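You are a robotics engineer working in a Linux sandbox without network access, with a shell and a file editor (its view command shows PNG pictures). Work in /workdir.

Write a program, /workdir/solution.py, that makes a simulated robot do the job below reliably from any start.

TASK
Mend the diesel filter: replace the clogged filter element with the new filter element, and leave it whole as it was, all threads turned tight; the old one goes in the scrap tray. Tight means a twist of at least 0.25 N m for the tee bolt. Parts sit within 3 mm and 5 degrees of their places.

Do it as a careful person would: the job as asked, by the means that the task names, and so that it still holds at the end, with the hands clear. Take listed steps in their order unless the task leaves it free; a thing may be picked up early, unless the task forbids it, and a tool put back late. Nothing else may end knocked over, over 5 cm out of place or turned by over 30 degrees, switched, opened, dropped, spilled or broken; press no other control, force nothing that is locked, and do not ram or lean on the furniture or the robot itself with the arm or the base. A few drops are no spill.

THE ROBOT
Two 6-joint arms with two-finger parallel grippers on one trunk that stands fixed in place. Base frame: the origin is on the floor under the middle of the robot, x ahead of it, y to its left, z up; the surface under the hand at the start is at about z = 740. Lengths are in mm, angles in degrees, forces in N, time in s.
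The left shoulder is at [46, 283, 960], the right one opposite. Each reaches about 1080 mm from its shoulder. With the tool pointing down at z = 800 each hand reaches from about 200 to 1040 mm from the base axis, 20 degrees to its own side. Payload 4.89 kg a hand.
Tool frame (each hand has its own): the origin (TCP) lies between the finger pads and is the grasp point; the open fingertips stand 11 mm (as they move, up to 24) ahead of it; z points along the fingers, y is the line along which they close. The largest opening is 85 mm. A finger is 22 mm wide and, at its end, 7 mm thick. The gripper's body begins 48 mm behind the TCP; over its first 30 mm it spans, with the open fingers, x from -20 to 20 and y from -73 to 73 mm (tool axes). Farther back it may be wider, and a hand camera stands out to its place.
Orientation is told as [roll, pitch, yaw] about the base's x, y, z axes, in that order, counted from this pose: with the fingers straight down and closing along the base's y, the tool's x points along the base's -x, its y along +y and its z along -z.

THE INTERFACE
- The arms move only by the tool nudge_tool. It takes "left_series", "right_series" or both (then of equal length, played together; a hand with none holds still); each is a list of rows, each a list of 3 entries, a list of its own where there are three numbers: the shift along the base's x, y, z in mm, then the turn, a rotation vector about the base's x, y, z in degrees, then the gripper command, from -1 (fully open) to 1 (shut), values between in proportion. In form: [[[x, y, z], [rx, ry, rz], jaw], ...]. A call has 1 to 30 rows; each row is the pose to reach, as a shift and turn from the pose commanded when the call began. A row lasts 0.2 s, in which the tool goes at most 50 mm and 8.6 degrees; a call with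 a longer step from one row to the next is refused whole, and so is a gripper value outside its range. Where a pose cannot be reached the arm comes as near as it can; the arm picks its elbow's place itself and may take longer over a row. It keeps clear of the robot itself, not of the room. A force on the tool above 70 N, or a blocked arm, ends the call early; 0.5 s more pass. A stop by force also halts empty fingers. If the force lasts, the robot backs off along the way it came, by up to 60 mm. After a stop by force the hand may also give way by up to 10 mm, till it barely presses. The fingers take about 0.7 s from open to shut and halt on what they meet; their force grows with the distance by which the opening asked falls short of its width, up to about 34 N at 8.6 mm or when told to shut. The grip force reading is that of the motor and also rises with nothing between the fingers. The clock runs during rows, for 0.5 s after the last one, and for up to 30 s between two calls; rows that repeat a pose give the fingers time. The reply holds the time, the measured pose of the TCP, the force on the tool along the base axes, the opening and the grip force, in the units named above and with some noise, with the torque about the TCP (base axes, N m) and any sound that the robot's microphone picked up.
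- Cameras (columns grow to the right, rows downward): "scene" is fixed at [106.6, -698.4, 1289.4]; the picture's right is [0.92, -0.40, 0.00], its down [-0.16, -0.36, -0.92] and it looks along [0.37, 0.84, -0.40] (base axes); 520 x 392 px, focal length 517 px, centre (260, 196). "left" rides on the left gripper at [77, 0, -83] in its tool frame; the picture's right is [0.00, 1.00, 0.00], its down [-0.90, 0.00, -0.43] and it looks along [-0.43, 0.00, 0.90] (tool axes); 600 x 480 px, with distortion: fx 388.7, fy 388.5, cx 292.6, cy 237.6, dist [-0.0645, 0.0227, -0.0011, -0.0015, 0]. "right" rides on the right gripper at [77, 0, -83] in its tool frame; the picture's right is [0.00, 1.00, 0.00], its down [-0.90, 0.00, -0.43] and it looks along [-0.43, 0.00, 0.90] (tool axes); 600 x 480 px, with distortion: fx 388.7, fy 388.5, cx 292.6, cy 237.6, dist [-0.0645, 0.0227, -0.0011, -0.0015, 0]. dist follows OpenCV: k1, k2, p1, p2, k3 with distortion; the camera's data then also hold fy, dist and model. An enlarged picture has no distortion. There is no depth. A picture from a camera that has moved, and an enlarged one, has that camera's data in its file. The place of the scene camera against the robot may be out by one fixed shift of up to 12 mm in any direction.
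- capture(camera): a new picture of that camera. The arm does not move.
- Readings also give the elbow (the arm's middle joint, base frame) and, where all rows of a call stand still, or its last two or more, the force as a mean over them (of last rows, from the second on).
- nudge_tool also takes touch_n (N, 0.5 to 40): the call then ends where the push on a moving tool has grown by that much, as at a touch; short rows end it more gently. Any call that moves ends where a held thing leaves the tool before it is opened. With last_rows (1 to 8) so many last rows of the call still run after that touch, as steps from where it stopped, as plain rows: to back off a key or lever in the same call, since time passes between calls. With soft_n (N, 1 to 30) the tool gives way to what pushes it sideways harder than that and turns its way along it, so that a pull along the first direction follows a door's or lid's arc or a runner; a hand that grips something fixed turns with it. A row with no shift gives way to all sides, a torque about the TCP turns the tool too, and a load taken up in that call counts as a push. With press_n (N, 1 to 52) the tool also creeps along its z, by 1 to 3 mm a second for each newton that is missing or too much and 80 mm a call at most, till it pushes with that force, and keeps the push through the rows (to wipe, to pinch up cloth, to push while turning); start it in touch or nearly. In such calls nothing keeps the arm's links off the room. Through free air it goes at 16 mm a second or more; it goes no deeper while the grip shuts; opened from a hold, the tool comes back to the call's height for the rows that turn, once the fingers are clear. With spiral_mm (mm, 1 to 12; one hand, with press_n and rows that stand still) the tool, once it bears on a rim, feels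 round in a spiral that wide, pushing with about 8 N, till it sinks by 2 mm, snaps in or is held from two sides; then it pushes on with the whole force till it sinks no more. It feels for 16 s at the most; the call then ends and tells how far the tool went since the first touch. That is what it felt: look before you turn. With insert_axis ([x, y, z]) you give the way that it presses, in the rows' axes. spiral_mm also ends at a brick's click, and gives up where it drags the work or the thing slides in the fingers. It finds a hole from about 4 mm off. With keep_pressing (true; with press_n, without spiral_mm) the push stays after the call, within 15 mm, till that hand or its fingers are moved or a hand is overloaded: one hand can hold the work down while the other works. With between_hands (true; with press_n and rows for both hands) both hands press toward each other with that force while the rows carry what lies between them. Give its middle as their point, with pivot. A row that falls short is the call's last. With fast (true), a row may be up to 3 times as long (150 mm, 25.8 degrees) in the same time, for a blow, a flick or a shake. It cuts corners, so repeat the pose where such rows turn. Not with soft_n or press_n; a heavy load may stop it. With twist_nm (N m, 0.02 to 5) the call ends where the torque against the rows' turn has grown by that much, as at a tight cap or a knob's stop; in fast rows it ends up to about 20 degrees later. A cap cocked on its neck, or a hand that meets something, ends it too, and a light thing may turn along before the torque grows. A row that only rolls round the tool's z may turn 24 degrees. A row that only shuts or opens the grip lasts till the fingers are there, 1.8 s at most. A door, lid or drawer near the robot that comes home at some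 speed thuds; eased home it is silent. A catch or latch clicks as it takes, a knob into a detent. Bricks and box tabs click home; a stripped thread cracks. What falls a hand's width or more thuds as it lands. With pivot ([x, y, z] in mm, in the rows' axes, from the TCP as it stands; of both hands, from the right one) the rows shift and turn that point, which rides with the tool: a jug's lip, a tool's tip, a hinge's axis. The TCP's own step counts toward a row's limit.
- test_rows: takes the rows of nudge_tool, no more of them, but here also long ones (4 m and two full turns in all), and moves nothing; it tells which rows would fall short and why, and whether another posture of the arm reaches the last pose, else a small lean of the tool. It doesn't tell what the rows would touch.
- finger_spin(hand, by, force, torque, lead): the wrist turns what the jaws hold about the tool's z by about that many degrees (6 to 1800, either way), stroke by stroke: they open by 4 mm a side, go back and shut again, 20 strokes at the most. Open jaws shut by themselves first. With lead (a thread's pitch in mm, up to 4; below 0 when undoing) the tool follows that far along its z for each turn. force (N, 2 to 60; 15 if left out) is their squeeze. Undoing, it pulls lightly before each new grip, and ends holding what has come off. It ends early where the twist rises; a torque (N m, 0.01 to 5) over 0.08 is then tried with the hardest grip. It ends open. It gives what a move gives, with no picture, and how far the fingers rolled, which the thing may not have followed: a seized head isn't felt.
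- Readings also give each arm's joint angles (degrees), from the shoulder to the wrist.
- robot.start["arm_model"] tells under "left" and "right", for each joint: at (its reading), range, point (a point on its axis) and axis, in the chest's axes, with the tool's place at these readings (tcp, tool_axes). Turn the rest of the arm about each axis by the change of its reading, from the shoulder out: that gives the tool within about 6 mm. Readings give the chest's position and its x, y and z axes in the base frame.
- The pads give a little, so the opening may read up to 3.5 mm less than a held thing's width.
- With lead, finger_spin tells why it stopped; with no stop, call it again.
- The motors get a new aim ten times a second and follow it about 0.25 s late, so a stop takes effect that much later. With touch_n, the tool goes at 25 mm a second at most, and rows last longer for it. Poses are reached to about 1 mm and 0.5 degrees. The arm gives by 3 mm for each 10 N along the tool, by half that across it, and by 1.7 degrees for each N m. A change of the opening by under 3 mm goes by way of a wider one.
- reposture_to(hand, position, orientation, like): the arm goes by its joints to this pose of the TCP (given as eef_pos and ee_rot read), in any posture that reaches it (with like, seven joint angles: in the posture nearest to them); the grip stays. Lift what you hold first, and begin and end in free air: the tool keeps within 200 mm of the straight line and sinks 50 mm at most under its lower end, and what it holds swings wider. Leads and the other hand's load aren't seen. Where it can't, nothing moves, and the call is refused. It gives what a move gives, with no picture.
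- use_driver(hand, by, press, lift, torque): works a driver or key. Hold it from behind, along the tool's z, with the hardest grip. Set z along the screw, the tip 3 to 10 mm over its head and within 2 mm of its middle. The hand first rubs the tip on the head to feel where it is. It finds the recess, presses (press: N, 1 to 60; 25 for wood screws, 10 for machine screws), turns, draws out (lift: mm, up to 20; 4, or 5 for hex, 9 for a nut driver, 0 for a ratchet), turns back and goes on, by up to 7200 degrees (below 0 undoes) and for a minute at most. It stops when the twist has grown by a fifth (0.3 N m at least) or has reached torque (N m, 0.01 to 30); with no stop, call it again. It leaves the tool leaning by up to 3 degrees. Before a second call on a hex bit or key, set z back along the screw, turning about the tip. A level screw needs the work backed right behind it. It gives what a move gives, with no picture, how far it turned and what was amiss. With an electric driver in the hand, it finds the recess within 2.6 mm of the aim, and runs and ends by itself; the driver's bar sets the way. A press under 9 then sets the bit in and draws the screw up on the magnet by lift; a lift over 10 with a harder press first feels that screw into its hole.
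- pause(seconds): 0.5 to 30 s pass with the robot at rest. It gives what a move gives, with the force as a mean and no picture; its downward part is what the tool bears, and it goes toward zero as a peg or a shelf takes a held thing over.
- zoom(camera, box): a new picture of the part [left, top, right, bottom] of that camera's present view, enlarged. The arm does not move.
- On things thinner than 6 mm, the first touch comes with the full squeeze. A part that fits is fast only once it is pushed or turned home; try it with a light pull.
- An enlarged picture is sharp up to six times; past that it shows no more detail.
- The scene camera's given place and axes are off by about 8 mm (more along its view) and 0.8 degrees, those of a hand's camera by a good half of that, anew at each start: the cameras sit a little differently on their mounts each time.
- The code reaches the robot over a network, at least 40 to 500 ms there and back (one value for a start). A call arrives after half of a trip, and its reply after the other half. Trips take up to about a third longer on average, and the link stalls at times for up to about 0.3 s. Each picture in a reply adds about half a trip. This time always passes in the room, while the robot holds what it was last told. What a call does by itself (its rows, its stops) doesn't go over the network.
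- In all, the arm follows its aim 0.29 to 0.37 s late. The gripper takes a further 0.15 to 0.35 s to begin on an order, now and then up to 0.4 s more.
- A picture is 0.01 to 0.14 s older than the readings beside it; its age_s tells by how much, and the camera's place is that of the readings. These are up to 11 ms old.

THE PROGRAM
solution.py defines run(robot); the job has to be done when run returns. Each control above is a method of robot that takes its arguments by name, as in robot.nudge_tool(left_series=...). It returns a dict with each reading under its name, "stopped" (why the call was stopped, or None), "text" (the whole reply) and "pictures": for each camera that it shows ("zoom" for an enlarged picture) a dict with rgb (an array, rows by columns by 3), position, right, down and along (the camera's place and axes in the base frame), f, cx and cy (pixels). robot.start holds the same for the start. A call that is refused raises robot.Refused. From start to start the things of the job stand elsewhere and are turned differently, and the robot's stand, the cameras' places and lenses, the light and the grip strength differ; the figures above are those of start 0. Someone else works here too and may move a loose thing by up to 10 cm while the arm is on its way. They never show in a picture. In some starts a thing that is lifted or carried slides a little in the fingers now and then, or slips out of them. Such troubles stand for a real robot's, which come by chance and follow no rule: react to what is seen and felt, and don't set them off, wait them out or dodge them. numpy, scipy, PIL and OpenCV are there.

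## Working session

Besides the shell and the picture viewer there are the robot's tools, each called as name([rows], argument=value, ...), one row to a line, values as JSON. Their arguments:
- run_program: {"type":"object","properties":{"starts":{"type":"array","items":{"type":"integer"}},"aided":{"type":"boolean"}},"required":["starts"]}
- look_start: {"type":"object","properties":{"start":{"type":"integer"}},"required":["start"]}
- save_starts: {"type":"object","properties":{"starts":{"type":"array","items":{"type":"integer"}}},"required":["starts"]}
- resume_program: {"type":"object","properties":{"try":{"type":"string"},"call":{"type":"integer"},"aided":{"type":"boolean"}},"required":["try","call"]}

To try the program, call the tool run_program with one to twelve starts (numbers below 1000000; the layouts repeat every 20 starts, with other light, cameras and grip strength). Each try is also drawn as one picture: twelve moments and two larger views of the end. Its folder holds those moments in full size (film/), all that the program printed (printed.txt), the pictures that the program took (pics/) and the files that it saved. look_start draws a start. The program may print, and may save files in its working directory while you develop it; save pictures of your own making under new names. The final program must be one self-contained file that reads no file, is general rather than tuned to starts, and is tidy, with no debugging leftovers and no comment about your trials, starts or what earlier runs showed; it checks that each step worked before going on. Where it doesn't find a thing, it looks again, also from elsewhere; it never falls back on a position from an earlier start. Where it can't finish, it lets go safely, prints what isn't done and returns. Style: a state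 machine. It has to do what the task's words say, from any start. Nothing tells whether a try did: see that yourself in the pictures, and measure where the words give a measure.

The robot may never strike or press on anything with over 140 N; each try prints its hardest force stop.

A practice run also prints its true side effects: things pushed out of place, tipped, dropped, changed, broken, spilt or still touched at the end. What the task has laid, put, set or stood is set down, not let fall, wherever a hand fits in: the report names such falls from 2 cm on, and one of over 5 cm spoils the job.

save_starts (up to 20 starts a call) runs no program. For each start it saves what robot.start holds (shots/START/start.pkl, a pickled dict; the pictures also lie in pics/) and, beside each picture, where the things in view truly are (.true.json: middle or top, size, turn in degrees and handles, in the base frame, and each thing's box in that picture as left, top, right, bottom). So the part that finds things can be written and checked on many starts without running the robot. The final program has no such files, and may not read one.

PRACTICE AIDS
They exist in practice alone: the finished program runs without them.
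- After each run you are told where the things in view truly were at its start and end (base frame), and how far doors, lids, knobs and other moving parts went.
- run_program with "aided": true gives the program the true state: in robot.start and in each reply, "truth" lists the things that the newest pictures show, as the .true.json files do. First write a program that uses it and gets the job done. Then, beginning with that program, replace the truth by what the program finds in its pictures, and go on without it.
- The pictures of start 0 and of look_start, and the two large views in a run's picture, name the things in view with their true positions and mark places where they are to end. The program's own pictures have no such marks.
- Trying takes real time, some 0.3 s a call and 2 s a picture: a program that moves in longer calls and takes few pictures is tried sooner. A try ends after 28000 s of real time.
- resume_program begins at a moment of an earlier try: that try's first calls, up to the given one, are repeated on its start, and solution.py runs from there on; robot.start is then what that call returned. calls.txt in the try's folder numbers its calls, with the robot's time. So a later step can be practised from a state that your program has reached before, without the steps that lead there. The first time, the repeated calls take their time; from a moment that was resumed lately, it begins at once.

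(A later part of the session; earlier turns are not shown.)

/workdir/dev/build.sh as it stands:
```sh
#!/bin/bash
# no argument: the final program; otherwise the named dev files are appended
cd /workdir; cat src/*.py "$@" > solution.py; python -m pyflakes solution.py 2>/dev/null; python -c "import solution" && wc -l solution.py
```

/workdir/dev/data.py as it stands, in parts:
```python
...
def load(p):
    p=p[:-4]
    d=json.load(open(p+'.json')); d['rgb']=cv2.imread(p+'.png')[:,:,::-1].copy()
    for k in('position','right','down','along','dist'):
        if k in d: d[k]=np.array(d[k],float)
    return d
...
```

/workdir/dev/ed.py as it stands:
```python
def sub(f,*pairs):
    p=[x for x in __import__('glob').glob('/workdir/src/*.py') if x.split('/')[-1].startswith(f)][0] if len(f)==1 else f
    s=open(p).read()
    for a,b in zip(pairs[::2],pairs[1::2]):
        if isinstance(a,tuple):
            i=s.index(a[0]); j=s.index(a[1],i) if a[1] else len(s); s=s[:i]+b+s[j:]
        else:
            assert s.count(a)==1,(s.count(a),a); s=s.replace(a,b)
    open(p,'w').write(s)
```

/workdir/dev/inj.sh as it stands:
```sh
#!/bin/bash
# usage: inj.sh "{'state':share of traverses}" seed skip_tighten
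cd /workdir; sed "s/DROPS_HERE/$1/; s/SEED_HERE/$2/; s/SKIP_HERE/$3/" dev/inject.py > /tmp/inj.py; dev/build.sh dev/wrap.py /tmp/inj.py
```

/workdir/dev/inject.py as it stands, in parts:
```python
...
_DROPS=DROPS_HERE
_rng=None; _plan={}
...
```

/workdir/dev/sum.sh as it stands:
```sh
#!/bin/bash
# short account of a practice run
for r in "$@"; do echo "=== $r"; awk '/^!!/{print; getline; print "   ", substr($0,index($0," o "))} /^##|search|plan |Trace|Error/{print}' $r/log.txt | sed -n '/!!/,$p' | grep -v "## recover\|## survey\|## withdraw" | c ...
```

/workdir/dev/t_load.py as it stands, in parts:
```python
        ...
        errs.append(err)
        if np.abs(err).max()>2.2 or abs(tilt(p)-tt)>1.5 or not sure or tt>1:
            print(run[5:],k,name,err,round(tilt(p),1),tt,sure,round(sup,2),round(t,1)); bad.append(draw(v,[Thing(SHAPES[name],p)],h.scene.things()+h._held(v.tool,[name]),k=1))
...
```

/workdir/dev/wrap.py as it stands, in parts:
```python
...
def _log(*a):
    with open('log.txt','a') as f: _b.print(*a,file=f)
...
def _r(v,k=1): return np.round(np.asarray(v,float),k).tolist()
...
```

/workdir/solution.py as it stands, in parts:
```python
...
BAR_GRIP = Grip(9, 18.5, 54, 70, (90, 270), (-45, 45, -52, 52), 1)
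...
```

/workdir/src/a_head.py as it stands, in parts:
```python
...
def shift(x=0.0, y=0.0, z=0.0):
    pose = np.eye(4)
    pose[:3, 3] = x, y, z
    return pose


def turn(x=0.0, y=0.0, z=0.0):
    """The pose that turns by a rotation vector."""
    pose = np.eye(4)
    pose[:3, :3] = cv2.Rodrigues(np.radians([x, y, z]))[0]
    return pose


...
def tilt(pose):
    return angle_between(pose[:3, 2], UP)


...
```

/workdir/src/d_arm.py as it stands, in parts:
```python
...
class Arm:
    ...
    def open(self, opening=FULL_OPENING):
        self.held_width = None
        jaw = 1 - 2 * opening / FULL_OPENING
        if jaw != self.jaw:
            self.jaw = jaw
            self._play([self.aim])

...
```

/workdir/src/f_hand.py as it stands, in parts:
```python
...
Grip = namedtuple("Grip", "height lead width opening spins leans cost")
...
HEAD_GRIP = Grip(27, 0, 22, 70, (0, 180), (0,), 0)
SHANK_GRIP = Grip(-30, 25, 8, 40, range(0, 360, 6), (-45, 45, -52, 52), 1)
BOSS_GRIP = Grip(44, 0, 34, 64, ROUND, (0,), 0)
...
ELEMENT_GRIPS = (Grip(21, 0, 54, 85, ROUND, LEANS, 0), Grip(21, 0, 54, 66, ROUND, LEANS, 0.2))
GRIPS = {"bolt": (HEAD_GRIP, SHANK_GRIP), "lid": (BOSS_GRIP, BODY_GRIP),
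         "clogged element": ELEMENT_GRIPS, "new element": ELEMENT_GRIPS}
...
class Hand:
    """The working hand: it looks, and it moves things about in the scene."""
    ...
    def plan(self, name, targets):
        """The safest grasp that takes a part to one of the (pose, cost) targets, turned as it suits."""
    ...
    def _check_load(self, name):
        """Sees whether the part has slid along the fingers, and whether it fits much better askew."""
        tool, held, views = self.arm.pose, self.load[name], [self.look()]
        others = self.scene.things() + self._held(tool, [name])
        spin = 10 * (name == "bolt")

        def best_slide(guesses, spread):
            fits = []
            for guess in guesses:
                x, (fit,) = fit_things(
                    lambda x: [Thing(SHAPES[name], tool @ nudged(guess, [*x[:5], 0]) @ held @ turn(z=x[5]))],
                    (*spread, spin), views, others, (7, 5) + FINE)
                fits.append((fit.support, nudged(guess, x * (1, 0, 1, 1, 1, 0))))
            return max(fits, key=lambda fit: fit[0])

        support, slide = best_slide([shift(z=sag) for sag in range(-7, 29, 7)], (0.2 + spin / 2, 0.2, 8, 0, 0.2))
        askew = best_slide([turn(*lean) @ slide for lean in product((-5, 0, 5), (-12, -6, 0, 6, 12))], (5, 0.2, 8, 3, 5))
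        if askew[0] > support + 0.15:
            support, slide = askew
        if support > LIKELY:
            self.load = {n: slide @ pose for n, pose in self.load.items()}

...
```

```bash
cd /workdir && sed -i 's/ or not sure or tt>1/ or sup<0.55/' dev/t_load.py && cat >> dev/inject.py <<'E'
if _DROPS.pop('slide',0):
    _pick=Hand.pick
    def _pick2(self,name,plan):
        if name=='bolt' or tilt(self.scene.poses[name])>10: return _pick(self,name,plan)
        d,a=(_rng.uniform(3,9),_rng.uniform(-6,6)) if name=='lid' else (_rng.uniform(8,24),_rng.uniform(-12,12))
        _log('!! slide injected',_r([d,a])); _log(' o ')
        s=shift(z=-d)@turn(y=a); _pick(self,name,plan._replace(grasp=plan.grasp@s))
        self.load={n:s@p for n,p in self.load.items()}
    Hand.pick=_pick2
E
dev/inj.sh "{'put lid on':-2,'slide':1}" 1 True; sed -i 's/search|plan |/search|plan |_check|/' dev/sum.sh
```

```text
1467 solution.py
```

run_program(starts=[3,8,12,15], aided=true)

```text
start 3: the program ran to its end; ended at 814 s after 350 calls; force stops 0; side effects: none; picture: runs/026_start3/film.png
truly, at the start (base frame, mm): new filter element middle [668.0, 41.0, 776.0], turned -158.0 degrees; filter lid middle [570.0, 90.0, 880.0], turned -90.0 degrees; tee bolt middle [570.0, 90.0, 887.0], turned -90.0 degrees; scrap tray top [420.0, -65.0, 744.0], turned -90.0 degrees; feeder arm middle [409.0, 383.0, 773.0], turned -70.0 degrees; yellow plug middle [548.0, -187.0, 748.0], turned -90.0 degrees; drive shaft middle [405.0, 468.0, 802.0], turned -90.0 degrees; yellow plug middle [548.0, -283.0, 748.0], turned -90.0 degrees; yellow lead middle [435.0, -235.0, 743.0]; red plug middle [548.0, -352.0, 748.0], turned -90.0 degrees; top nut middle [515.0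, 425.0, 750.0], turned -90.0 degrees
truly, at the end (base frame, mm): filter lid middle [570.0, 91.0, 880.0], turned -89.0 degrees; tee bolt middle [570.0, 90.0, 895.0], turned 152.0 degrees; clogged filter element middle [417.0, -68.0, 780.0], turned -88.0 degrees; scrap tray top [420.0, -66.0, 744.0], turned -91.0 degrees; leaflet middle [814.0, 90.0, 873.0], turned -90.0 degrees; red plug middle [548.0, -448.0, 748.0], turned -90.0 degrees; red lead middle [435.0, -400.0, 743.0]; scrap tray middle [420.0, -66.0, 752.0], turned -91.0 degrees
  setback: something holds the lid back
  setback: the part slipped out of the fingers
  setback: the part slipped out of the fingers
  setback: the lid is no longer where it was
  setback: the hand met something on its way to the bolt
  setback: the bolt did not stay where it was put
Done: the filter is mended.

start 8: the program ran to its end; ended at 671 s after 310 calls; force stops 0; side effects: none; picture: runs/026_start8/film.png
truly, at the start (base frame, mm): new filter element middle [512.0, -43.0, 776.0], turned 173.0 degrees; filter lid middle [520.0, 140.0, 880.0], turned -90.0 degrees; tee bolt middle [520.0, 140.0, 887.0], turned -90.0 degrees; scrap tray top [370.0, -15.0, 744.0], turned -90.0 degrees; yellow plug middle [498.0, -137.0, 748.0], turned -90.0 degrees; feeder arm middle [359.0, 433.0, 773.0], turned -70.0 degrees; yellow plug middle [498.0, -233.0, 748.0], turned -90.0 degrees; top nut middle [465.0, 475.0, 750.0], turned -90.0 degrees; drive shaft middle [355.0, 518.0, 802.0], turned -90.0 degrees; jaw crown middle [575.0, 475.0, 750.0], turned -90.0 degrees; red plug middle [498.0, -302.0, 748.0], turned -90.0 degrees; yellow lead middle [385.0, -185.0, 743.0]; parts block middle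 [355.0, 515.0, 763.0], turned -90.0 degrees; wiring chart middle [776.0, -350.0, 873.0], turned -90.0 degrees; scrap tray middle [370.0, -15.0, 752.0], turned -90.0 degrees; thrust washer middle [355.0, 590.0, 764.0], turned -90.0 degrees
truly, at the end (base frame, mm): filter lid middle [521.0, 139.0, 880.0], turned -90.0 degrees; tee bolt middle [469.0, 204.0, 807.0], turned 26.0 degrees; clogged filter element middle [369.0, -14.0, 780.0], turned -90.0 degrees; scrap tray top [370.0, -15.0, 744.0], turned -90.0 degrees; scrap tray middle [370.0, -15.0, 752.0], turned -90.0 degrees; yellow plug middle [498.0, -137.0, 748.0], turned -90.0 degrees; yellow lead middle [385.0, -185.0, 743.0]; yellow plug middle [498.0, -233.0, 748.0], turned -90.0 degrees; red plug middle [498.0, -398.0, 748.0], turned -90.0 degrees
  setback: the part slipped out of the fingers
  setback: the part slipped out of the fingers
  setback: no safe grasp of the bolt was found
  setback: no safe grasp of the bolt was found
  setback: no safe grasp of the bolt was found
  setback: no safe grasp of the bolt was found
Not done: the tee bolt has not been tightened

start 12: the program ran to its end; ended at 1082 s after 427 calls; force stops 0; side effects: none; picture: runs/026_start12/film.png
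truly, at the start (base frame, mm): new filter element middle [551.0, -93.0, 776.0], turned -37.0 degrees; filter lid middle [470.0, 90.0, 880.0], turned -90.0 degrees; tee bolt middle [470.0, 90.0, 887.0], turned -90.0 degrees; scrap tray top [320.0, -65.0, 744.0], turned -90.0 degrees; wiring chart middle [726.0, -400.0, 873.0], turned -90.0 degrees; yellow plug middle [448.0, -283.0, 748.0], turned -90.0 degrees; yellow plug middle [448.0, -187.0, 748.0], turned -90.0 degrees; red plug middle [448.0, -352.0, 748.0], turned -90.0 degrees; leaflet middle [714.0, 90.0, 873.0], turned -90.0 degrees
truly, at the end (base frame, mm): filter lid middle [471.0, 90.0, 880.0], turned -90.0 degrees; tee bolt middle [629.0, 133.0, 782.0], turned 54.0 degrees; clogged filter element middle [319.0, -64.0, 780.0], turned -89.0 degrees; leaflet middle [715.0, 90.0, 873.0], turned -90.0 degrees; red plug middle [448.0, -448.0, 748.0], turned -90.0 degrees; red plug middle [448.0, -352.0, 748.0], turned -90.0 degrees; red lead middle [335.0, -400.0, 743.0]; wiring chart middle [726.0, -400.0, 873.0], turned -90.0 degrees
  setback: the part slipped out of the fingers
  setback: the part slipped out of the fingers
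  setback: the bolt is not to be seen
  setback: no safe grasp of the bolt was found
  setback: no safe grasp of the bolt was found
  setback: the bolt is not to be seen
  setback: the bolt is not to be seen
  setback: the bolt is not to be seen
Not done: the tee bolt has not been tightened

start 15: the program ran to its end; ended at 531 s after 209 calls; force stops 0; side effects: none; picture: runs/026_start15/film.png
truly, at the start (base frame, mm): new filter element middle [457.0, -112.0, 776.0], turned -64.0 degrees; filter lid middle [470.0, 40.0, 880.0], turned -90.0 degrees; tee bolt middle [470.0, 40.0, 887.0], turned -90.0 degrees; scrap tray top [320.0, -115.0, 744.0], turned -90.0 degrees; leaflet middle [685.0, 48.0, 873.0], turned -92.0 degrees; yellow plug middle [448.0, -237.0, 748.0], turned -90.0 degrees; yellow plug middle [448.0, -333.0, 748.0], turned -90.0 degrees; wiring chart middle [726.0, -450.0, 873.0], turned -90.0 degrees; red plug middle [448.0, -402.0, 748.0], turned -90.0 degrees; yellow lead middle [335.0, -285.0, 743.0]; scrap tray middle [320.0, -115.0, 752.0], turned -90.0 degrees; red plug middle [448.0, -498.0, 748.0], turned -90.0 degrees; jaw crown middle [525.0, 375.0, 750.0], turned -90.0 degrees
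truly, at the end (base frame, mm): filter lid middle [470.0, 40.0, 880.0], turned -89.0 degrees; tee bolt middle [470.0, 40.0, 894.0], turned 132.0 degrees; clogged filter element middle [320.0, -114.0, 780.0], turned -90.0 degrees; scrap tray top [320.0, -115.0, 744.0], turned -90.0 degrees; leaflet middle [685.0, 48.0, 873.0], turned -92.0 degrees; red plug middle [448.0, -498.0, 748.0], turned -90.0 degrees; red plug middle [448.0, -402.0, 748.0], turned -90.0 degrees; wiring chart middle [726.0, -450.0, 873.0], turned -90.0 degrees; red lead middle [335.0, -450.0, 743.0]; scrap tray middle [320.0, -115.0, 752.0], turned -90.0 degrees
  setback: the part slipped out of the fingers
  setback: the part slipped out of the fingers
Done: the filter is mended.
```

```bash
cd /workdir && dev/sum.sh runs/026_start{3,8,12,15} | cut -c1-130 | grep -v "^ *o *$"
```

```text
=== runs/026_start3
!! slide injected [6.8, 1.2]
##   setback: something holds the lid back
## unscrew bolt
## set lid aside
    plan (44, 0, 34, 64) pick [-76.0, 0.0, 0.0] put [-76.0, 0.0, 0.0] at [570.4, -90.1, 776.2] (0.5s)
!! slide injected [5.3, 1.5]
    _check_load lid [570.9, -91.6, 803.6] tilt 0.5 yaw -0 err [-0.1, -0.6, 2.6] true tilt 2 0.94/0.70 0.94/0.71[[0.1, 0.1, 1.9, -5
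## scrap clogged element
    plan (21, 0, 54, 85) pick [-0.0, 0.0, 0.0] put [-0.0, 0.0, 0.0] at [420.9, -65.4, 780.2] (1.0s)
!! slide injected [20.5, -3.8]
    _check_load clogged element [419.1, -67.3, 799.9] tilt 5.2 yaw 0 err [1.1, -1.3, -0.1] true tilt 4 0.95/0.78 0.95/0.78[[-2.5, 
## fit new element
    plan (21, 0, 54, 85) pick [-8.0, 0.0, 0.0] put [-8.0, 0.0, 0.0] at [570.4, 89.9, 856.2] (0.8s)
!! slide injected [10.9, 6.5]
    _check_load new element [574.4, 90.3, 903.9] tilt 2.8 yaw 52 err [1.4, 0.3, 3.9] true tilt 6 0.60/0.66 0.60/0.66[[-4.0, 0.0, 8
    _check_load new element [571.1, 90.4, 855.5] tilt 0.6 yaw 52 err [2.1, 0.4, -0.5] true tilt 1 0.82/0.41 0.80/0.41[[3.6, -0.1, 
## put lid on
    plan (44, 0, 34, 64) pick [-76.0, 0.0, 0.0] put [-76.0, 0.0, 0.0] at [570.4, 89.9, 880.2] (0.6s)
!! slide injected [6.5, -1.2]
!! bolt catch injected
     o 21.6   lid[571, -90, 776]y-90t0 bolt[570, -90, 940]y-84t0
##   setback: the part slipped out of the fingers
    _check_load bolt [570.7, -92.1, 938.8] tilt 1.1 yaw -84 err [0.7, -2.1, -1.2] true tilt 0 0.94/0.80 0.94/0.80[[-1.3, 0.8, -1.1
    plan (27, 0, 22, 70) pick [-76.0, -1.0, -0.0] put [-76.0, 0.0, -0.0] at [520.5, 154.9, 836.2] (0.0s)
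!! drop injected at row 0 of 16 [-1.0, 6.0, 0.0]
     o 0.3  thud lid[571, -92, 776]y-90t0 bolt[522, 9, 764]y75t105 tray[420, -66, 752]y-91t0
##   setback: the part slipped out of the fingers
    search bolt [521.5, 9.7, 762.1] tilt 101.5 yaw -107 err [-0.5, 0.7, -1.9] true tilt 105 0.65/1.00 [0.35] (18.4s)
    search bolt [521.3, 9.4, 764.2] tilt 104.0 yaw -104 err [-0.7, 0.4, 0.2] true tilt 105 0.71/1.00 [0.71] (7.5s)
## put lid on
    plan (44, 0, 34, 64) pick [-0.0, 0.0, 0.0] put [-0.0, 0.0, 0.0] at [570.4, 89.9, 880.2] (1.2s)
!! slide injected [5.3, -2.2]
##   setback: the lid is no longer where it was
    search lid [639.4, -60.3, 777.6] tilt 1.1 yaw -9 err [0.4, -0.3, 1.6] true tilt 0 0.98/0.64 [] (17.7s)
    search lid [639.7, -60.0, 774.4] tilt 0.8 yaw 25 err [0.7, -0.0, -1.6] true tilt 0 0.85/0.98 [0.84] (2.6s)
## put lid on
    plan (44, 0, 34, 64) pick [-5.0, 0.0, 0.0] put [-5.0, 0.0, 0.0] at [570.4, 89.9, 880.2] (1.1s)
!! slide injected [6.7, 4.6]
    _check_load lid [574.3, 89.2, 952.7] tilt 4.1 yaw 25 err [0.3, 0.2, 1.7] true tilt 5 0.79/0.74 0.38/0.79[[-0.6, -0.1, 0.0, -5.
## put bolt in
    plan (-30, 25, 8, 40) pick [-18.0, -9.0, -52.0] put [114.0, -47.0, -21.0] at [520.5, 154.9, 836.2] (0.1s)
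##   setback: the hand met something on its way to the bolt
## put bolt in
    plan (-30, 25, 8, 40) pick [-18.0, -9.0, -52.0] put [114.0, -47.0, -21.0] at [520.5, 154.9, 836.2] (0.1s)
    _check_load bolt [520.4, 154.1, 856.1] tilt 0.2 yaw 24 err [0.4, -0.9, 0.1] true tilt 1 0.86/0.48 0.77/0.57[[0.0, 0.3, -0.3, -
##   setback: the bolt did not stay where it was put
    search bolt [522.5, 155.0, 809.3] tilt 4.0 yaw -28 err [0.5, -1.0, 2.3] true tilt 4 0.80/0.60 [] (15.6s)
    search bolt [521.7, 153.9, 807.3] tilt 5.2 yaw -29 err [-0.3, -2.1, 0.3] true tilt 4 0.88/0.59 [0.86, 0.44] (8.2s)
## put bolt in
    plan (27, 0, 22, 70) pick [-29.0, -1.0, 5.0] put [-28.0, 0.0, 0.0] at [570.4, 89.9, 924.2] (0.3s)
    _check_load bolt [570.7, 90.0, 976.9] tilt 0.1 yaw -28 err [-0.3, -1.0, -0.1] true tilt 1 0.78/0.49 0.63/0.43[[-0.2, -0.0, 0.4
## tighten bolt
## Done: the filter is mended.
=== runs/026_start8
!! slide injected [6.1, 4.6]
    _check_load lid [520.5, 317.3, 801.4] tilt 4.5 yaw 0 err [0.5, 0.3, 1.4] true tilt 4 0.85/0.69 0.67/0.69[[0.3, 0.2, -2.5, -5.7
## scrap clogged element
    plan (21, 0, 54, 85) pick [0.0, 0.0, 0.0] put [0.0, 0.0, 0.0] at [370.5, -14.7, 780.5] (1.1s)
!! slide injected [12.0, 4.9]
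    _check_load clogged element [373.4, -16.3, 819.6] tilt 0.9 yaw 0 err [1.4, -0.3, 11.6] true tilt 5 0.57/0.60 0.56/0.67[[-2.3, 
## fit new element
    plan (21, 0, 54, 85) pick [-7.0, 0.0, 0.0] put [-7.0, 0.0, 0.0] at [520.2, 140.0, 856.5] (2.7s)
!! slide injected [21.5, 10.9]
    _check_load new element [525.7, 139.2, 903.2] tilt 4.8 yaw 53 err [-1.3, 0.2, 13.2] true tilt 10 0.49/0.46 0.48/0.51[[-5.9, -0
    _check_load new element [521.3, 140.7, 856.8] tilt 1.6 yaw 54 err [1.3, -0.3, 0.8] true tilt 1 0.83/0.65 0.81/0.65[[-1.7, 0.7,
## put lid on
    plan (44, 0, 34, 64) pick [-75.0, 0.0, 0.0] put [-75.0, 0.0, 0.0] at [520.2, 140.0, 880.5] (0.5s)
!! slide injected [3.9, 0.7]
!! bolt catch injected
     o 21.8   lid[521, 320, 776]y-90t0 bolt[520, 318, 940]y90t1
##   setback: the part slipped out of the fingers
    _check_load bolt [519.5, 317.9, 940.4] tilt 0.7 yaw -90 err [-0.5, -0.1, 0.4] true tilt 1 0.73/0.73 0.35/0.79[[-0.7, 0.4, -2.2
    plan (27, 0, 22, 70) pick [-75.0, 1.0, 0.0] put [-75.0, -0.0, -0.0] at [470.2, 205.0, 836.5] (0.0s)
!! drop injected at row 0 of 10 [-2.0, -5.0, -2.0]
     o 0.0   bolt[644, 310, 751]y-25t90
##   setback: the part slipped out of the fingers
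    search bolt [642.4, 309.2, 753.5] tilt 90.8 yaw -25 err [-1.6, -0.8, 2.5] true tilt 90 0.75/0.86 [] (18.5s)
    search bolt [643.0, 309.0, 751.1] tilt 90.6 yaw -25 err [-1.0, -1.0, 0.1] true tilt 90 0.73/1.00 [0.73] (2.5s)
## put lid on
    plan (44, 0, 34, 64) pick [0.0, 0.0, 0.0] put [0.0, 0.0, 0.0] at [520.2, 140.0, 880.5] (1.1s)
!! slide injected [4.1, -1.9]
    _check_load lid [519.6, 140.5, 954.4] tilt 0.7 yaw 0 err [0.6, -0.5, 0.4] true tilt 2 0.76/0.81 0.80/0.81[[-0.6, 0.1, 0.0, -5.
## put bolt in
    plan (-30, 25, 8, 40) pick [-115.0, 36.0, -15.0] put [-53.0, -42.0, -31.0] at [470.2, 205.0, 836.5] (0.2s)
    _check_load bolt [471.2, 204.7, 858.1] tilt 0.1 yaw 43 err [0.2, -1.3, 2.1] true tilt 0 0.79/0.22 0.53/0.23[[-2.4, 0.0, 2.9, -
## put bolt in
##   setback: no safe grasp of the bolt was found
## put bolt in
##   setback: no safe grasp of the bolt was found
## put bolt in
##   setback: no safe grasp of the bolt was found
## put bolt in
##   setback: no safe grasp of the bolt was found
## Not done: the tee bolt has not been tightened
=== runs/026_start12
!! slide injected [8.4, 4.9]
    _check_load lid [471.6, 274.2, 801.3] tilt 3.9 yaw 0 err [0.6, -0.8, 4.3] true tilt 5 0.85/0.64 0.25/0.67[[-0.1, -0.1, 9.0, -4
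## scrap clogged element
    plan (21, 0, 54, 85) pick [-0.0, 0.0, 0.0] put [-0.0, 0.0, 0.0] at [320.0, -65.1, 780.7] (1.0s)
!! slide injected [17.5, 4.4]
    _check_load clogged element [324.1, -64.6, 812.7] tilt 1.9 yaw 0 err [1.1, -0.6, 9.7] true tilt 4 0.57/0.69 0.56/0.69[[-4.3, 0
## fit new element
    plan (21, 0, 54, 85) pick [43.0, 0.0, 0.0] put [43.0, 0.0, 0.0] at [470.1, 89.9, 856.7] (1.6s)
!! slide injected [8.5, -3.1]
    _check_load new element [469.1, 89.0, 904.7] tilt 3.9 yaw -78 err [-0.9, 0.0, 0.7] true tilt 3 1.00/0.68 1.00/0.69[[-3.1, 0.4,
## put lid on
    plan (44, 0, 34, 64) pick [75.0, 0.0, 0.0] put [75.0, 0.0, 0.0] at [470.1, 89.9, 880.7] (0.6s)
!! slide injected [4.6, 2.6]
!! bolt catch injected
     o 21.4   lid[471, 270, 776]y-90t0 bolt[470, 268, 939]y90t1
##   setback: the part slipped out of the fingers
    _check_load bolt [468.8, 266.4, 940.6] tilt 2.4 yaw -91 err [-1.2, -1.6, 1.6] true tilt 1 0.80/0.76 0.18/0.91[[-2.3, 0.8, 2.1,
    plan (27, 0, 22, 70) pick [75.0, -2.0, 1.0] put [105.0, -0.0, 0.0] at [420.2, 155.0, 836.7] (0.0s)
!! drop injected at row 0 of 10 [-2.0, -5.0, -2.0]
     o 0.0   bolt[629, 133, 782]y54t130
##   setback: the part slipped out of the fingers
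    search bolt [638.6, 130.0, 754.2] tilt 87.6 yaw -132 err [9.6, -3.0, -27.8] true tilt 130 0.49/0.84 [0.34] (17.3s)
    search bolt [637.6, 131.2, 766.4] tilt 108.8 yaw -126 err [8.6, -1.8, -15.6] true tilt 130 0.54/1.00 [0.53] (2.8s)
    search bolt NONE (7.2s)
    search bolt [638.3, 129.2, 759.5] tilt 95.8 yaw -131 err [9.3, -3.8, -22.5] true tilt 130 0.43/0.62 [] (38.5s)
    search bolt [636.9, 131.1, 768.4] tilt 111.1 yaw -126 err [7.9, -1.9, -13.6] true tilt 130 0.57/1.00 [0.57] (2.7s)
##   setback: the bolt is not to be seen
    search bolt [640.0, 131.0, 752.3] tilt 86.5 yaw -130 err [11.0, -2.0, -29.7] true tilt 130 0.49/0.83 [0.38] (19.4s)
    search bolt [636.8, 130.9, 768.8] tilt 110.7 yaw -126 err [7.8, -2.1, -13.2] true tilt 130 0.56/1.00 [] (2.7s)
    search bolt NONE (6.8s)
    search bolt [638.1, 129.1, 759.2] tilt 95.8 yaw -131 err [9.1, -3.9, -22.8] true tilt 130 0.44/0.61 [] (38.7s)
    search bolt [631.3, 130.8, 776.1] tilt 121.7 yaw -126 err [2.3, -2.2, -5.9] true tilt 130 0.68/1.00 [0.54] (2.8s)
## put lid on
    plan (44, 0, 34, 64) pick [0.0, 0.0, 0.0] put [0.0, 0.0, 0.0] at [470.1, 89.9, 880.7] (1.3s)
!! slide injected [7.5, 5.4]
    _check_load lid [475.6, 89.5, 951.6] tilt 6.6 yaw -0 err [-0.4, -0.5, 0.6] true tilt 5 0.74/0.77 0.32/0.78[[-3.7, 0.0, 4.8, -4
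## put bolt in
##   setback: no safe grasp of the bolt was found
    search bolt [638.2, 130.3, 754.4] tilt 87.4 yaw -132 err [9.2, -2.7, -27.6] true tilt 130 0.46/0.81 [0.33] (16.8s)
    search bolt [636.8, 131.1, 768.5] tilt 110.9 yaw -126 err [7.8, -1.9, -13.5] true tilt 130 0.55/1.00 [0.54] (2.4s)
    search bolt NONE (4.2s)
    search bolt [637.1, 129.8, 760.1] tilt 95.7 yaw -132 err [8.1, -3.2, -21.9] true tilt 130 0.41/0.60 [] (34.9s)
    search bolt [629.0, 131.8, 779.8] tilt 126.7 yaw -126 err [-0.0, -1.2, -2.2] true tilt 130 0.65/1.00 [0.56] (1.9s)
## put bolt in
##   setback: no safe grasp of the bolt was found
    search bolt [638.4, 130.1, 754.2] tilt 87.1 yaw -132 err [9.4, -2.9, -27.8] true tilt 130 0.47/0.79 [] (20.4s)
    search bolt [637.1, 131.0, 768.5] tilt 110.7 yaw -126 err [8.1, -2.0, -13.5] true tilt 130 0.54/1.00 [0.54] (2.8s)
    search bolt [638.2, 129.5, 756.7] tilt 91.6 yaw -132 err [9.2, -3.5, -25.3] true tilt 130 0.40/0.61 [] (37.0s)
    search bolt [637.1, 131.1, 767.7] tilt 110.3 yaw -126 err [8.1, -1.9, -14.3] true tilt 130 0.56/1.00 [0.56] (2.6s)
##   setback: the bolt is not to be seen
    search bolt [638.2, 129.9, 753.8] tilt 87.2 yaw -132 err [9.2, -3.1, -28.2] true tilt 130 0.47/0.80 [0.38] (16.2s)
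    search bolt [637.2, 131.1, 767.7] tilt 110.2 yaw -126 err [8.2, -1.9, -14.3] true tilt 130 0.53/1.00 [0.53] (1.8s)
    search bolt [441.2, 117.7, 779.5] tilt 56.4 yaw 160 err [-187.8, -15.3, -2.5] true tilt 130 0.34/0.57 [] (3.4s)
    search bolt [638.0, 128.9, 759.5] tilt 96.5 yaw -131 err [9.0, -4.1, -22.5] true tilt 130 0.42/0.59 [] (39.2s)
    search bolt [637.1, 131.1, 768.0] tilt 110.4 yaw -126 err [8.1, -1.9, -14.0] true tilt 130 0.54/1.00 [0.53] (2.7s)
##   setback: the bolt is not to be seen
    search bolt [596.7, 185.1, 778.8] tilt 129.3 yaw 36 err [-32.3, 52.1, -3.2] true tilt 130 0.47/0.92 [] (19.0s)
    search bolt [601.5, 166.7, 790.1] tilt 169.5 yaw 54 err [-27.5, 33.7, 8.1] true tilt 130 0.46/0.99 [0.34] (5.4s)
    search bolt [637.7, 129.4, 759.5] tilt 96.0 yaw -132 err [8.7, -3.6, -22.5] true tilt 130 0.39/0.59 [] (40.3s)
    search bolt [637.1, 131.2, 767.8] tilt 110.8 yaw -126 err [8.1, -1.8, -14.2] true tilt 130 0.54/1.00 [0.54] (2.9s)
##   setback: the bolt is not to be seen
## Not done: the tee bolt has not been tightened
=== runs/026_start15
!! slide injected [7.0, -3.4]
    _check_load lid [467.6, 222.1, 799.7] tilt 3.8 yaw -0 err [-0.4, 0.1, 0.7] true tilt 4 0.76/0.71 0.16/0.90[[0.4, 0.2, -17.3, -
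## scrap clogged element
    plan (21, 0, 54, 85) pick [-0.0, 0.0, 0.0] put [-0.0, 0.0, 0.0] at [319.7, -114.5, 779.9] (1.0s)
!! slide injected [17.5, -11.8]
    _check_load clogged element [311.0, -114.1, 804.0] tilt 12.9 yaw 0 err [-0.0, -0.1, 0.0] true tilt 12 0.93/0.78 0.93/0.78[[-1.
## fit new element
    plan (21, 0, 54, 85) pick [42.0, 0.0, 0.0] put [42.0, 0.0, 0.0] at [469.5, 40.4, 855.9] (2.5s)
!! slide injected [23.7, 8.9]
    _check_load new element [473.0, 44.8, 895.7] tilt 4.6 yaw -108 err [-1.0, -0.2, 7.7] true tilt 9 0.67/0.68 0.70/0.71[[-5.0, -0
    _check_load new element [468.9, 41.0, 856.5] tilt 1.9 yaw -108 err [-0.1, -0.0, -0.5] true tilt 2 0.78/0.55 0.80/0.55[[1.3, 0.
## put lid on
    plan (44, 0, 34, 64) pick [-60.0, 0.0, 0.0] put [-60.0, 0.0, 0.0] at [469.5, 40.4, 879.9] (0.6s)
!! slide injected [4.7, -5.7]
!! bolt catch injected
     o 21.4   lid[470, 219, 776]y-89t0 bolt[468, 220, 940]y104t1
##   setback: the part slipped out of the fingers
    _check_load bolt [472.4, 214.2, 937.6] tilt 5.6 yaw -76 err [4.4, -5.8, -2.4] true tilt 1 0.84/0.78 0.84/0.78[[-0.7, 0.5, -2.2
    plan (27, 0, 22, 70) pick [-60.0, -5.0, -3.0] put [-60.0, -0.0, -0.0] at [419.6, 105.4, 835.9] (0.0s)
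!! drop injected at row 0 of 10 [-2.0, -5.0, -2.0]
     o 0.0   lid[469, 219, 776]y-89t0 bolt[469, 219, 793]y131t4
##   setback: the part slipped out of the fingers
## put lid on
    plan (44, 0, 34, 64) pick [-45.0, 0.0, 0.0] put [-45.0, 0.0, 0.0] at [469.5, 40.4, 879.9] (0.6s)
!! slide injected [6.2, -0.6]
    _check_load lid [469.5, 41.5, 950.5] tilt 0.5 yaw 0 err [-0.5, 0.5, -1.5] true tilt 1 0.89/0.69 0.89/0.69[[-1.5, 0.1, -0.4, -5
## tighten bolt
## Done: the filter is mended.
```

```bash
cd /workdir && grep -n "holds the lid" -B27 runs/026_start3/log.txt | cut -c1-200 | grep -v "confirm\|picture\|test_rows"; grep -h "'touch_n': 9.0" runs/02[4-6]*/log.txt | grep "o 3[0-9]" | cut -c1-170 | awk '{print $1,$2,$6,$7,$8,$12,$13,$14,$15,$18,$19,$20,$21,$22,$23,$24,$25}' | head -30
```

```text
105-92 207.8 1  [570.0, 90.1, 951.4] [-0.1, 0.1, 90.1] F [-0.15, 0.04, -0.18] T -0.01 o 69.9   bolt[570, 90, 894]y-87t0
106-93 210.8 11  [570.0, 89.9, 950.2] [0.0, -0.1, -89.9] F [-0.11, 0.07, -0.21] T -0.01 o 69.9   
107-94 212.6 2  [570.0, 89.8, 950.2] [0.1, -0.1, -89.8] F [0.21, 0.03, -0.1] T 0.04 o 21.8   
108-95 215.9 13 {'twist_nm': 2.0} [570.6, 89.6, 955.1] [0.2, 0.0, 90.1] F [-0.28, 0.06, -1.24] T -0.02 o 21.8   bolt[570, 89, 899]y92t0
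109-96 217.6 4  [570.3, 89.7, 951.4] [0.2, 0.0, 90.0] F [-0.6, -0.4, -0.8] T -0.01 o 21.8   bolt[570, 90, 896]y93t0
110-97 219.1 1  [570.4, 89.8, 952.5] [0.1, 0.0, 90.0] F [-0.18, 0.0, -0.66] T 0.01 o 70.4   bolt[570, 90, 895]y93t0
111-98 221.3 7  [570.7, 89.5, 1016.7] [0.2, 0.0, 90.0] F [-0.1, 0.6, 0.5] T 0.01 o 70.4   
113-    see_bolt_in_lid bolt [570.1, 90.2, 894.6] tilt 0.0 yaw -87 err [0.1, 0.2, -0.4] true tilt 0 0.77 (0.5s)
114-## set lid aside
116-    plan (44, 0, 34, 64) pick [-75.0, 0.0, 0.0] put [-75.0, 0.0, 0.0] at [570.4, -90.1, 776.2] (0.6s)
117-!! slide injected [6.8, 1.2]
118- o 
119-101 225.0 1  [570.7, 89.5, 1016.6] [0.2, 0.0, 90.0] F [-0.09, 0.23, 0.1] T 0.02 o 63.9   
120-102 230.6 24  [570.6, 89.8, 995.2] [0.2, 1.2, -74.8] F [0.4, -0.1, 0.0] T 0.01 o 63.9   
123-104 232.6 4  [570.9, 89.8, 986.2] [0.2, 1.2, -74.8] F [-0.3, 0.3, 0.2] T 0.01 o 63.9   
124-105 237.8 22 {'touch_n': 4.0} [570.1, 90.1, 931.0] [0.2, 1.2, -74.8] F [0.2, -1.0, -0.3] T 0.04 o 63.9   
127-107 239.9 2  [570.3, 90.0, 931.1] [0.1, 1.2, -74.8] F [0.44, -0.09, 0.2] T 0.01 o 33.0   
128-108 242.0 9 {'touch_n': 9.0} [570.2, 90.2, 939.1] [0.1, 1.2, -74.8] F [0.9, -0.5, -4.4] T 0.0 o 33.0 : the force on the tool changed   lid[570, 90, 888]y-90t0
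129-109 244.0 6  [570.3, 90.4, 931.1] [0.1, 1.2, -75.3] F [-0.3, -0.1, -1.3] T 0.02 o 33.0   lid[570, 90, 880]y-90t0 bolt[570, 90, 894]y93t0
130-110 245.5 1  [570.2, 90.1, 930.2] [-0.3, 1.5, -75.3] F [0.11, 0.22, 0.29] T 0.03 o 64.5   
131-111 247.9 8  [570.5, 90.3, 1010.0] [-0.3, 1.5, -75.3] F [-0.2, 0.2, 0.5] T -0.01 o 64.5   
132:##   setback: something holds the lid back
108 232.8 [469.9, 88.8, 932.2] F [-0.5, 0.2, -3.1] o 32.8 : the force on the tool
142 292.3 [471.2, 90.3, 939.9] F [-0.5, -0.8, -3.6] o 32.5 lid[471, 90, 896]y-90t0 bolt[471, 90, 903]y-93t0
196 396.7 [469.0, 268.5, 835.5] F [0.2, -0.4, -3.3] o 32.8 lid[469, 269, 791]y-90t0 bolt[468, 269, 798]y-93t0
108 229.6 [471.2, 89.2, 940.0] F [0.6, -0.5, -3.8] o 32.7 lid[471, 90, 896]y-90t0 bolt[471, 90, 903]y91t0
181 366.2 [470.0, 269.7, 835.2] F [0.1, 0.8, -2.8] o 33.0 lid[470, 269, 791]y-90t0 bolt[470, 269, 798]y91t0
213 445.5 [470.7, 271.2, 836.8] F [-0.1, -0.5, -2.4] o 33.7 lid[470, 271, 791]y-90t0   
109 241.0 [570.0, 88.7, 940.4] F [0.0, 0.9, -3.7] o 32.8 lid[570, 90, 896]y-90t0 bolt[570, 90, 903]y98t0
163 346.7 [571.9, -89.8, 835.5] F [0.0, -0.1, -3.7] o 32.3 lid[572, -89, 791]y-90t0 bolt[571, -89, 798]y98t0
196 435.4 [572.1, -88.5, 835.8] F [1.0, -0.2, -2.9] o 33.8 lid[571, -89, 791]y-90t0   
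108 233.6 [571.3, 189.6, 938.4] F [-0.7, -0.6, -3.7] o 33.0 lid[571, 190, 894]y-90t0 bolt[570, 191, 901]y95t0
163 356.2 [570.1, 369.1, 834.9] F [-0.1, 0.4, -3.0] o 32.7 lid[570, 370, 791]y-90t0 bolt[570, 371, 798]y94t0
190 410.5 [570.4, 368.9, 835.2] F [0.2, -0.4, -3.5] o 34.0 lid[570, 369, 791]y-90t0 bolt[570, 369, 798]y71t0
152 310.9 [520.9, 140.5, 939.9] F [1.2, -0.7, -3.6] o 32.7 lid[521, 140, 895]y-90t0 bolt[521, 140, 902]y93t0
107 230.3 [470.2, 89.3, 948.6] F [0.3, 0.6, -1.9] o 32.8 lid[470, 90, 896]y-90t0 bolt[470, 89, 903]y90t0
164 339.9 [470.4, 270.0, 840.9] F [-0.8, 0.1, -2.5] o 32.7 lid[470, 270, 792]y-90t0 bolt[470, 270, 799]y90t0
261 618.2 [471.0, 270.3, 844.4] F [0.2, 0.6, -1.0] o 33.9 lid[472, 270, 792]y-90t0   
107 273.4 [468.9, 39.8, 946.4] F [0.3, -0.6, -3.1] o 33.8 lid[469, 40, 896]y-89t0 bolt[470, 40, 903]y104t0
167 434.8 [469.3, 220.8, 838.4] F [-0.4, -0.1, -3.2] o 33.6 lid[470, 219, 792]y-89t0 bolt[470, 219, 799]y104t0
194 500.8 [468.7, 219.4, 841.8] F [-0.1, -0.7, -3.3] o 32.7 lid[469, 219, 791]y-89t0 bolt[469, 218, 798]y131t0
108 242.0 [570.2, 90.2, 939.1] F [0.9, -0.5, -4.4] o 33.0 : the force on the tool
142 308.3 [571.3, 89.4, 944.6] F [-0.1, 0.0, -3.4] o 32.9 lid[571, 90, 895]y-91t0 bolt[571, 90, 902]y-84t0
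203 462.2 [570.1, -89.9, 841.2] F [0.6, -0.4, -3.4] o 32.8 lid[570, -91, 792]y-90t0 bolt[570, -90, 799]y-84t0
260 617.3 [640.4, -59.7, 842.5] F [-0.1, -0.4, -2.0] o 33.5 lid[640, -60, 792]y-90t0   
152 316.0 [521.3, 139.9, 945.6] F [0.3, 0.1, -4.1] o 32.7 lid[521, 139, 896]y-90t0 bolt[520, 140, 903]y90t0
212 450.0 [519.9, 319.4, 839.6] F [-1.0, -0.2, -3.1] o 32.7 lid[520, 320, 791]y-90t0 bolt[520, 319, 798]y90t0
244 536.4 [520.8, 319.7, 840.0] F [-0.2, 0.3, -1.9] o 34.0 lid[521, 320, 792]y-90t0   
```

```bash
cd /workdir && python - <<'E'
exec(open('dev/ed.py').read())
sub('f',('        support, slide = best_slide','        if askew[0]'),'''        sags = [shift(z=sag) for sag in range(-7, 29, 7)]
        support, slide = best_slide(sags, (0.2 + spin / 2, 0.2, 8, 0, 0.2))
        _, guess = best_slide([turn(y=lean) @ sag for sag in sags for lean in (-12, -6, 0, 6, 12)], (5, 0.2, 8, 3, 5))
        askew = best_slide([turn(*lean) @ guess for lean in product((-5, 0, 5), repeat=2)], (5, 0.2, 8, 3, 5))
''','SHANK_GRIP = ','BAR_GRIP = Grip(27, 0, 54, 70, (90, 270), (0,), 0.5)\nSHANK_GRIP = ','(HEAD_GRIP, SHANK_GRIP)','(HEAD_GRIP, BAR_GRIP, SHANK_GRIP)')
sub('g','-3.5))','-4.2))')
E
timeout 570 python dev/t_load.py '026_*' '025_start8' '018_*'
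```

```text
025_start8 39 clogged element [-0.2  -1.16  0.49] 0.1 6 None 0.61 2.2
025_start8 46 clogged element [-0.12 -1.23  0.25] 0.5 3 None 0.48 2.3
026_start12 60 lid [-0.41 -0.46  0.56] 6.6 5 None 0.76 3.0
026_start15 22 clogged element [ 0.89 -1.07 -0.27] 15.7 12 None 0.8 2.3
026_start15 32 bolt [ 4.41 -5.8  -2.4 ] 5.6 1 None 0.37 2.8
026_start3 24 lid [-0.14 -0.64  2.61] 0.5 2 None 0.9 2.6
77 [0.25 0.37 0.47]
```

```bash
cd /workdir && dev/build.sh dev/wrap.py
```

```text
1424 solution.py
```

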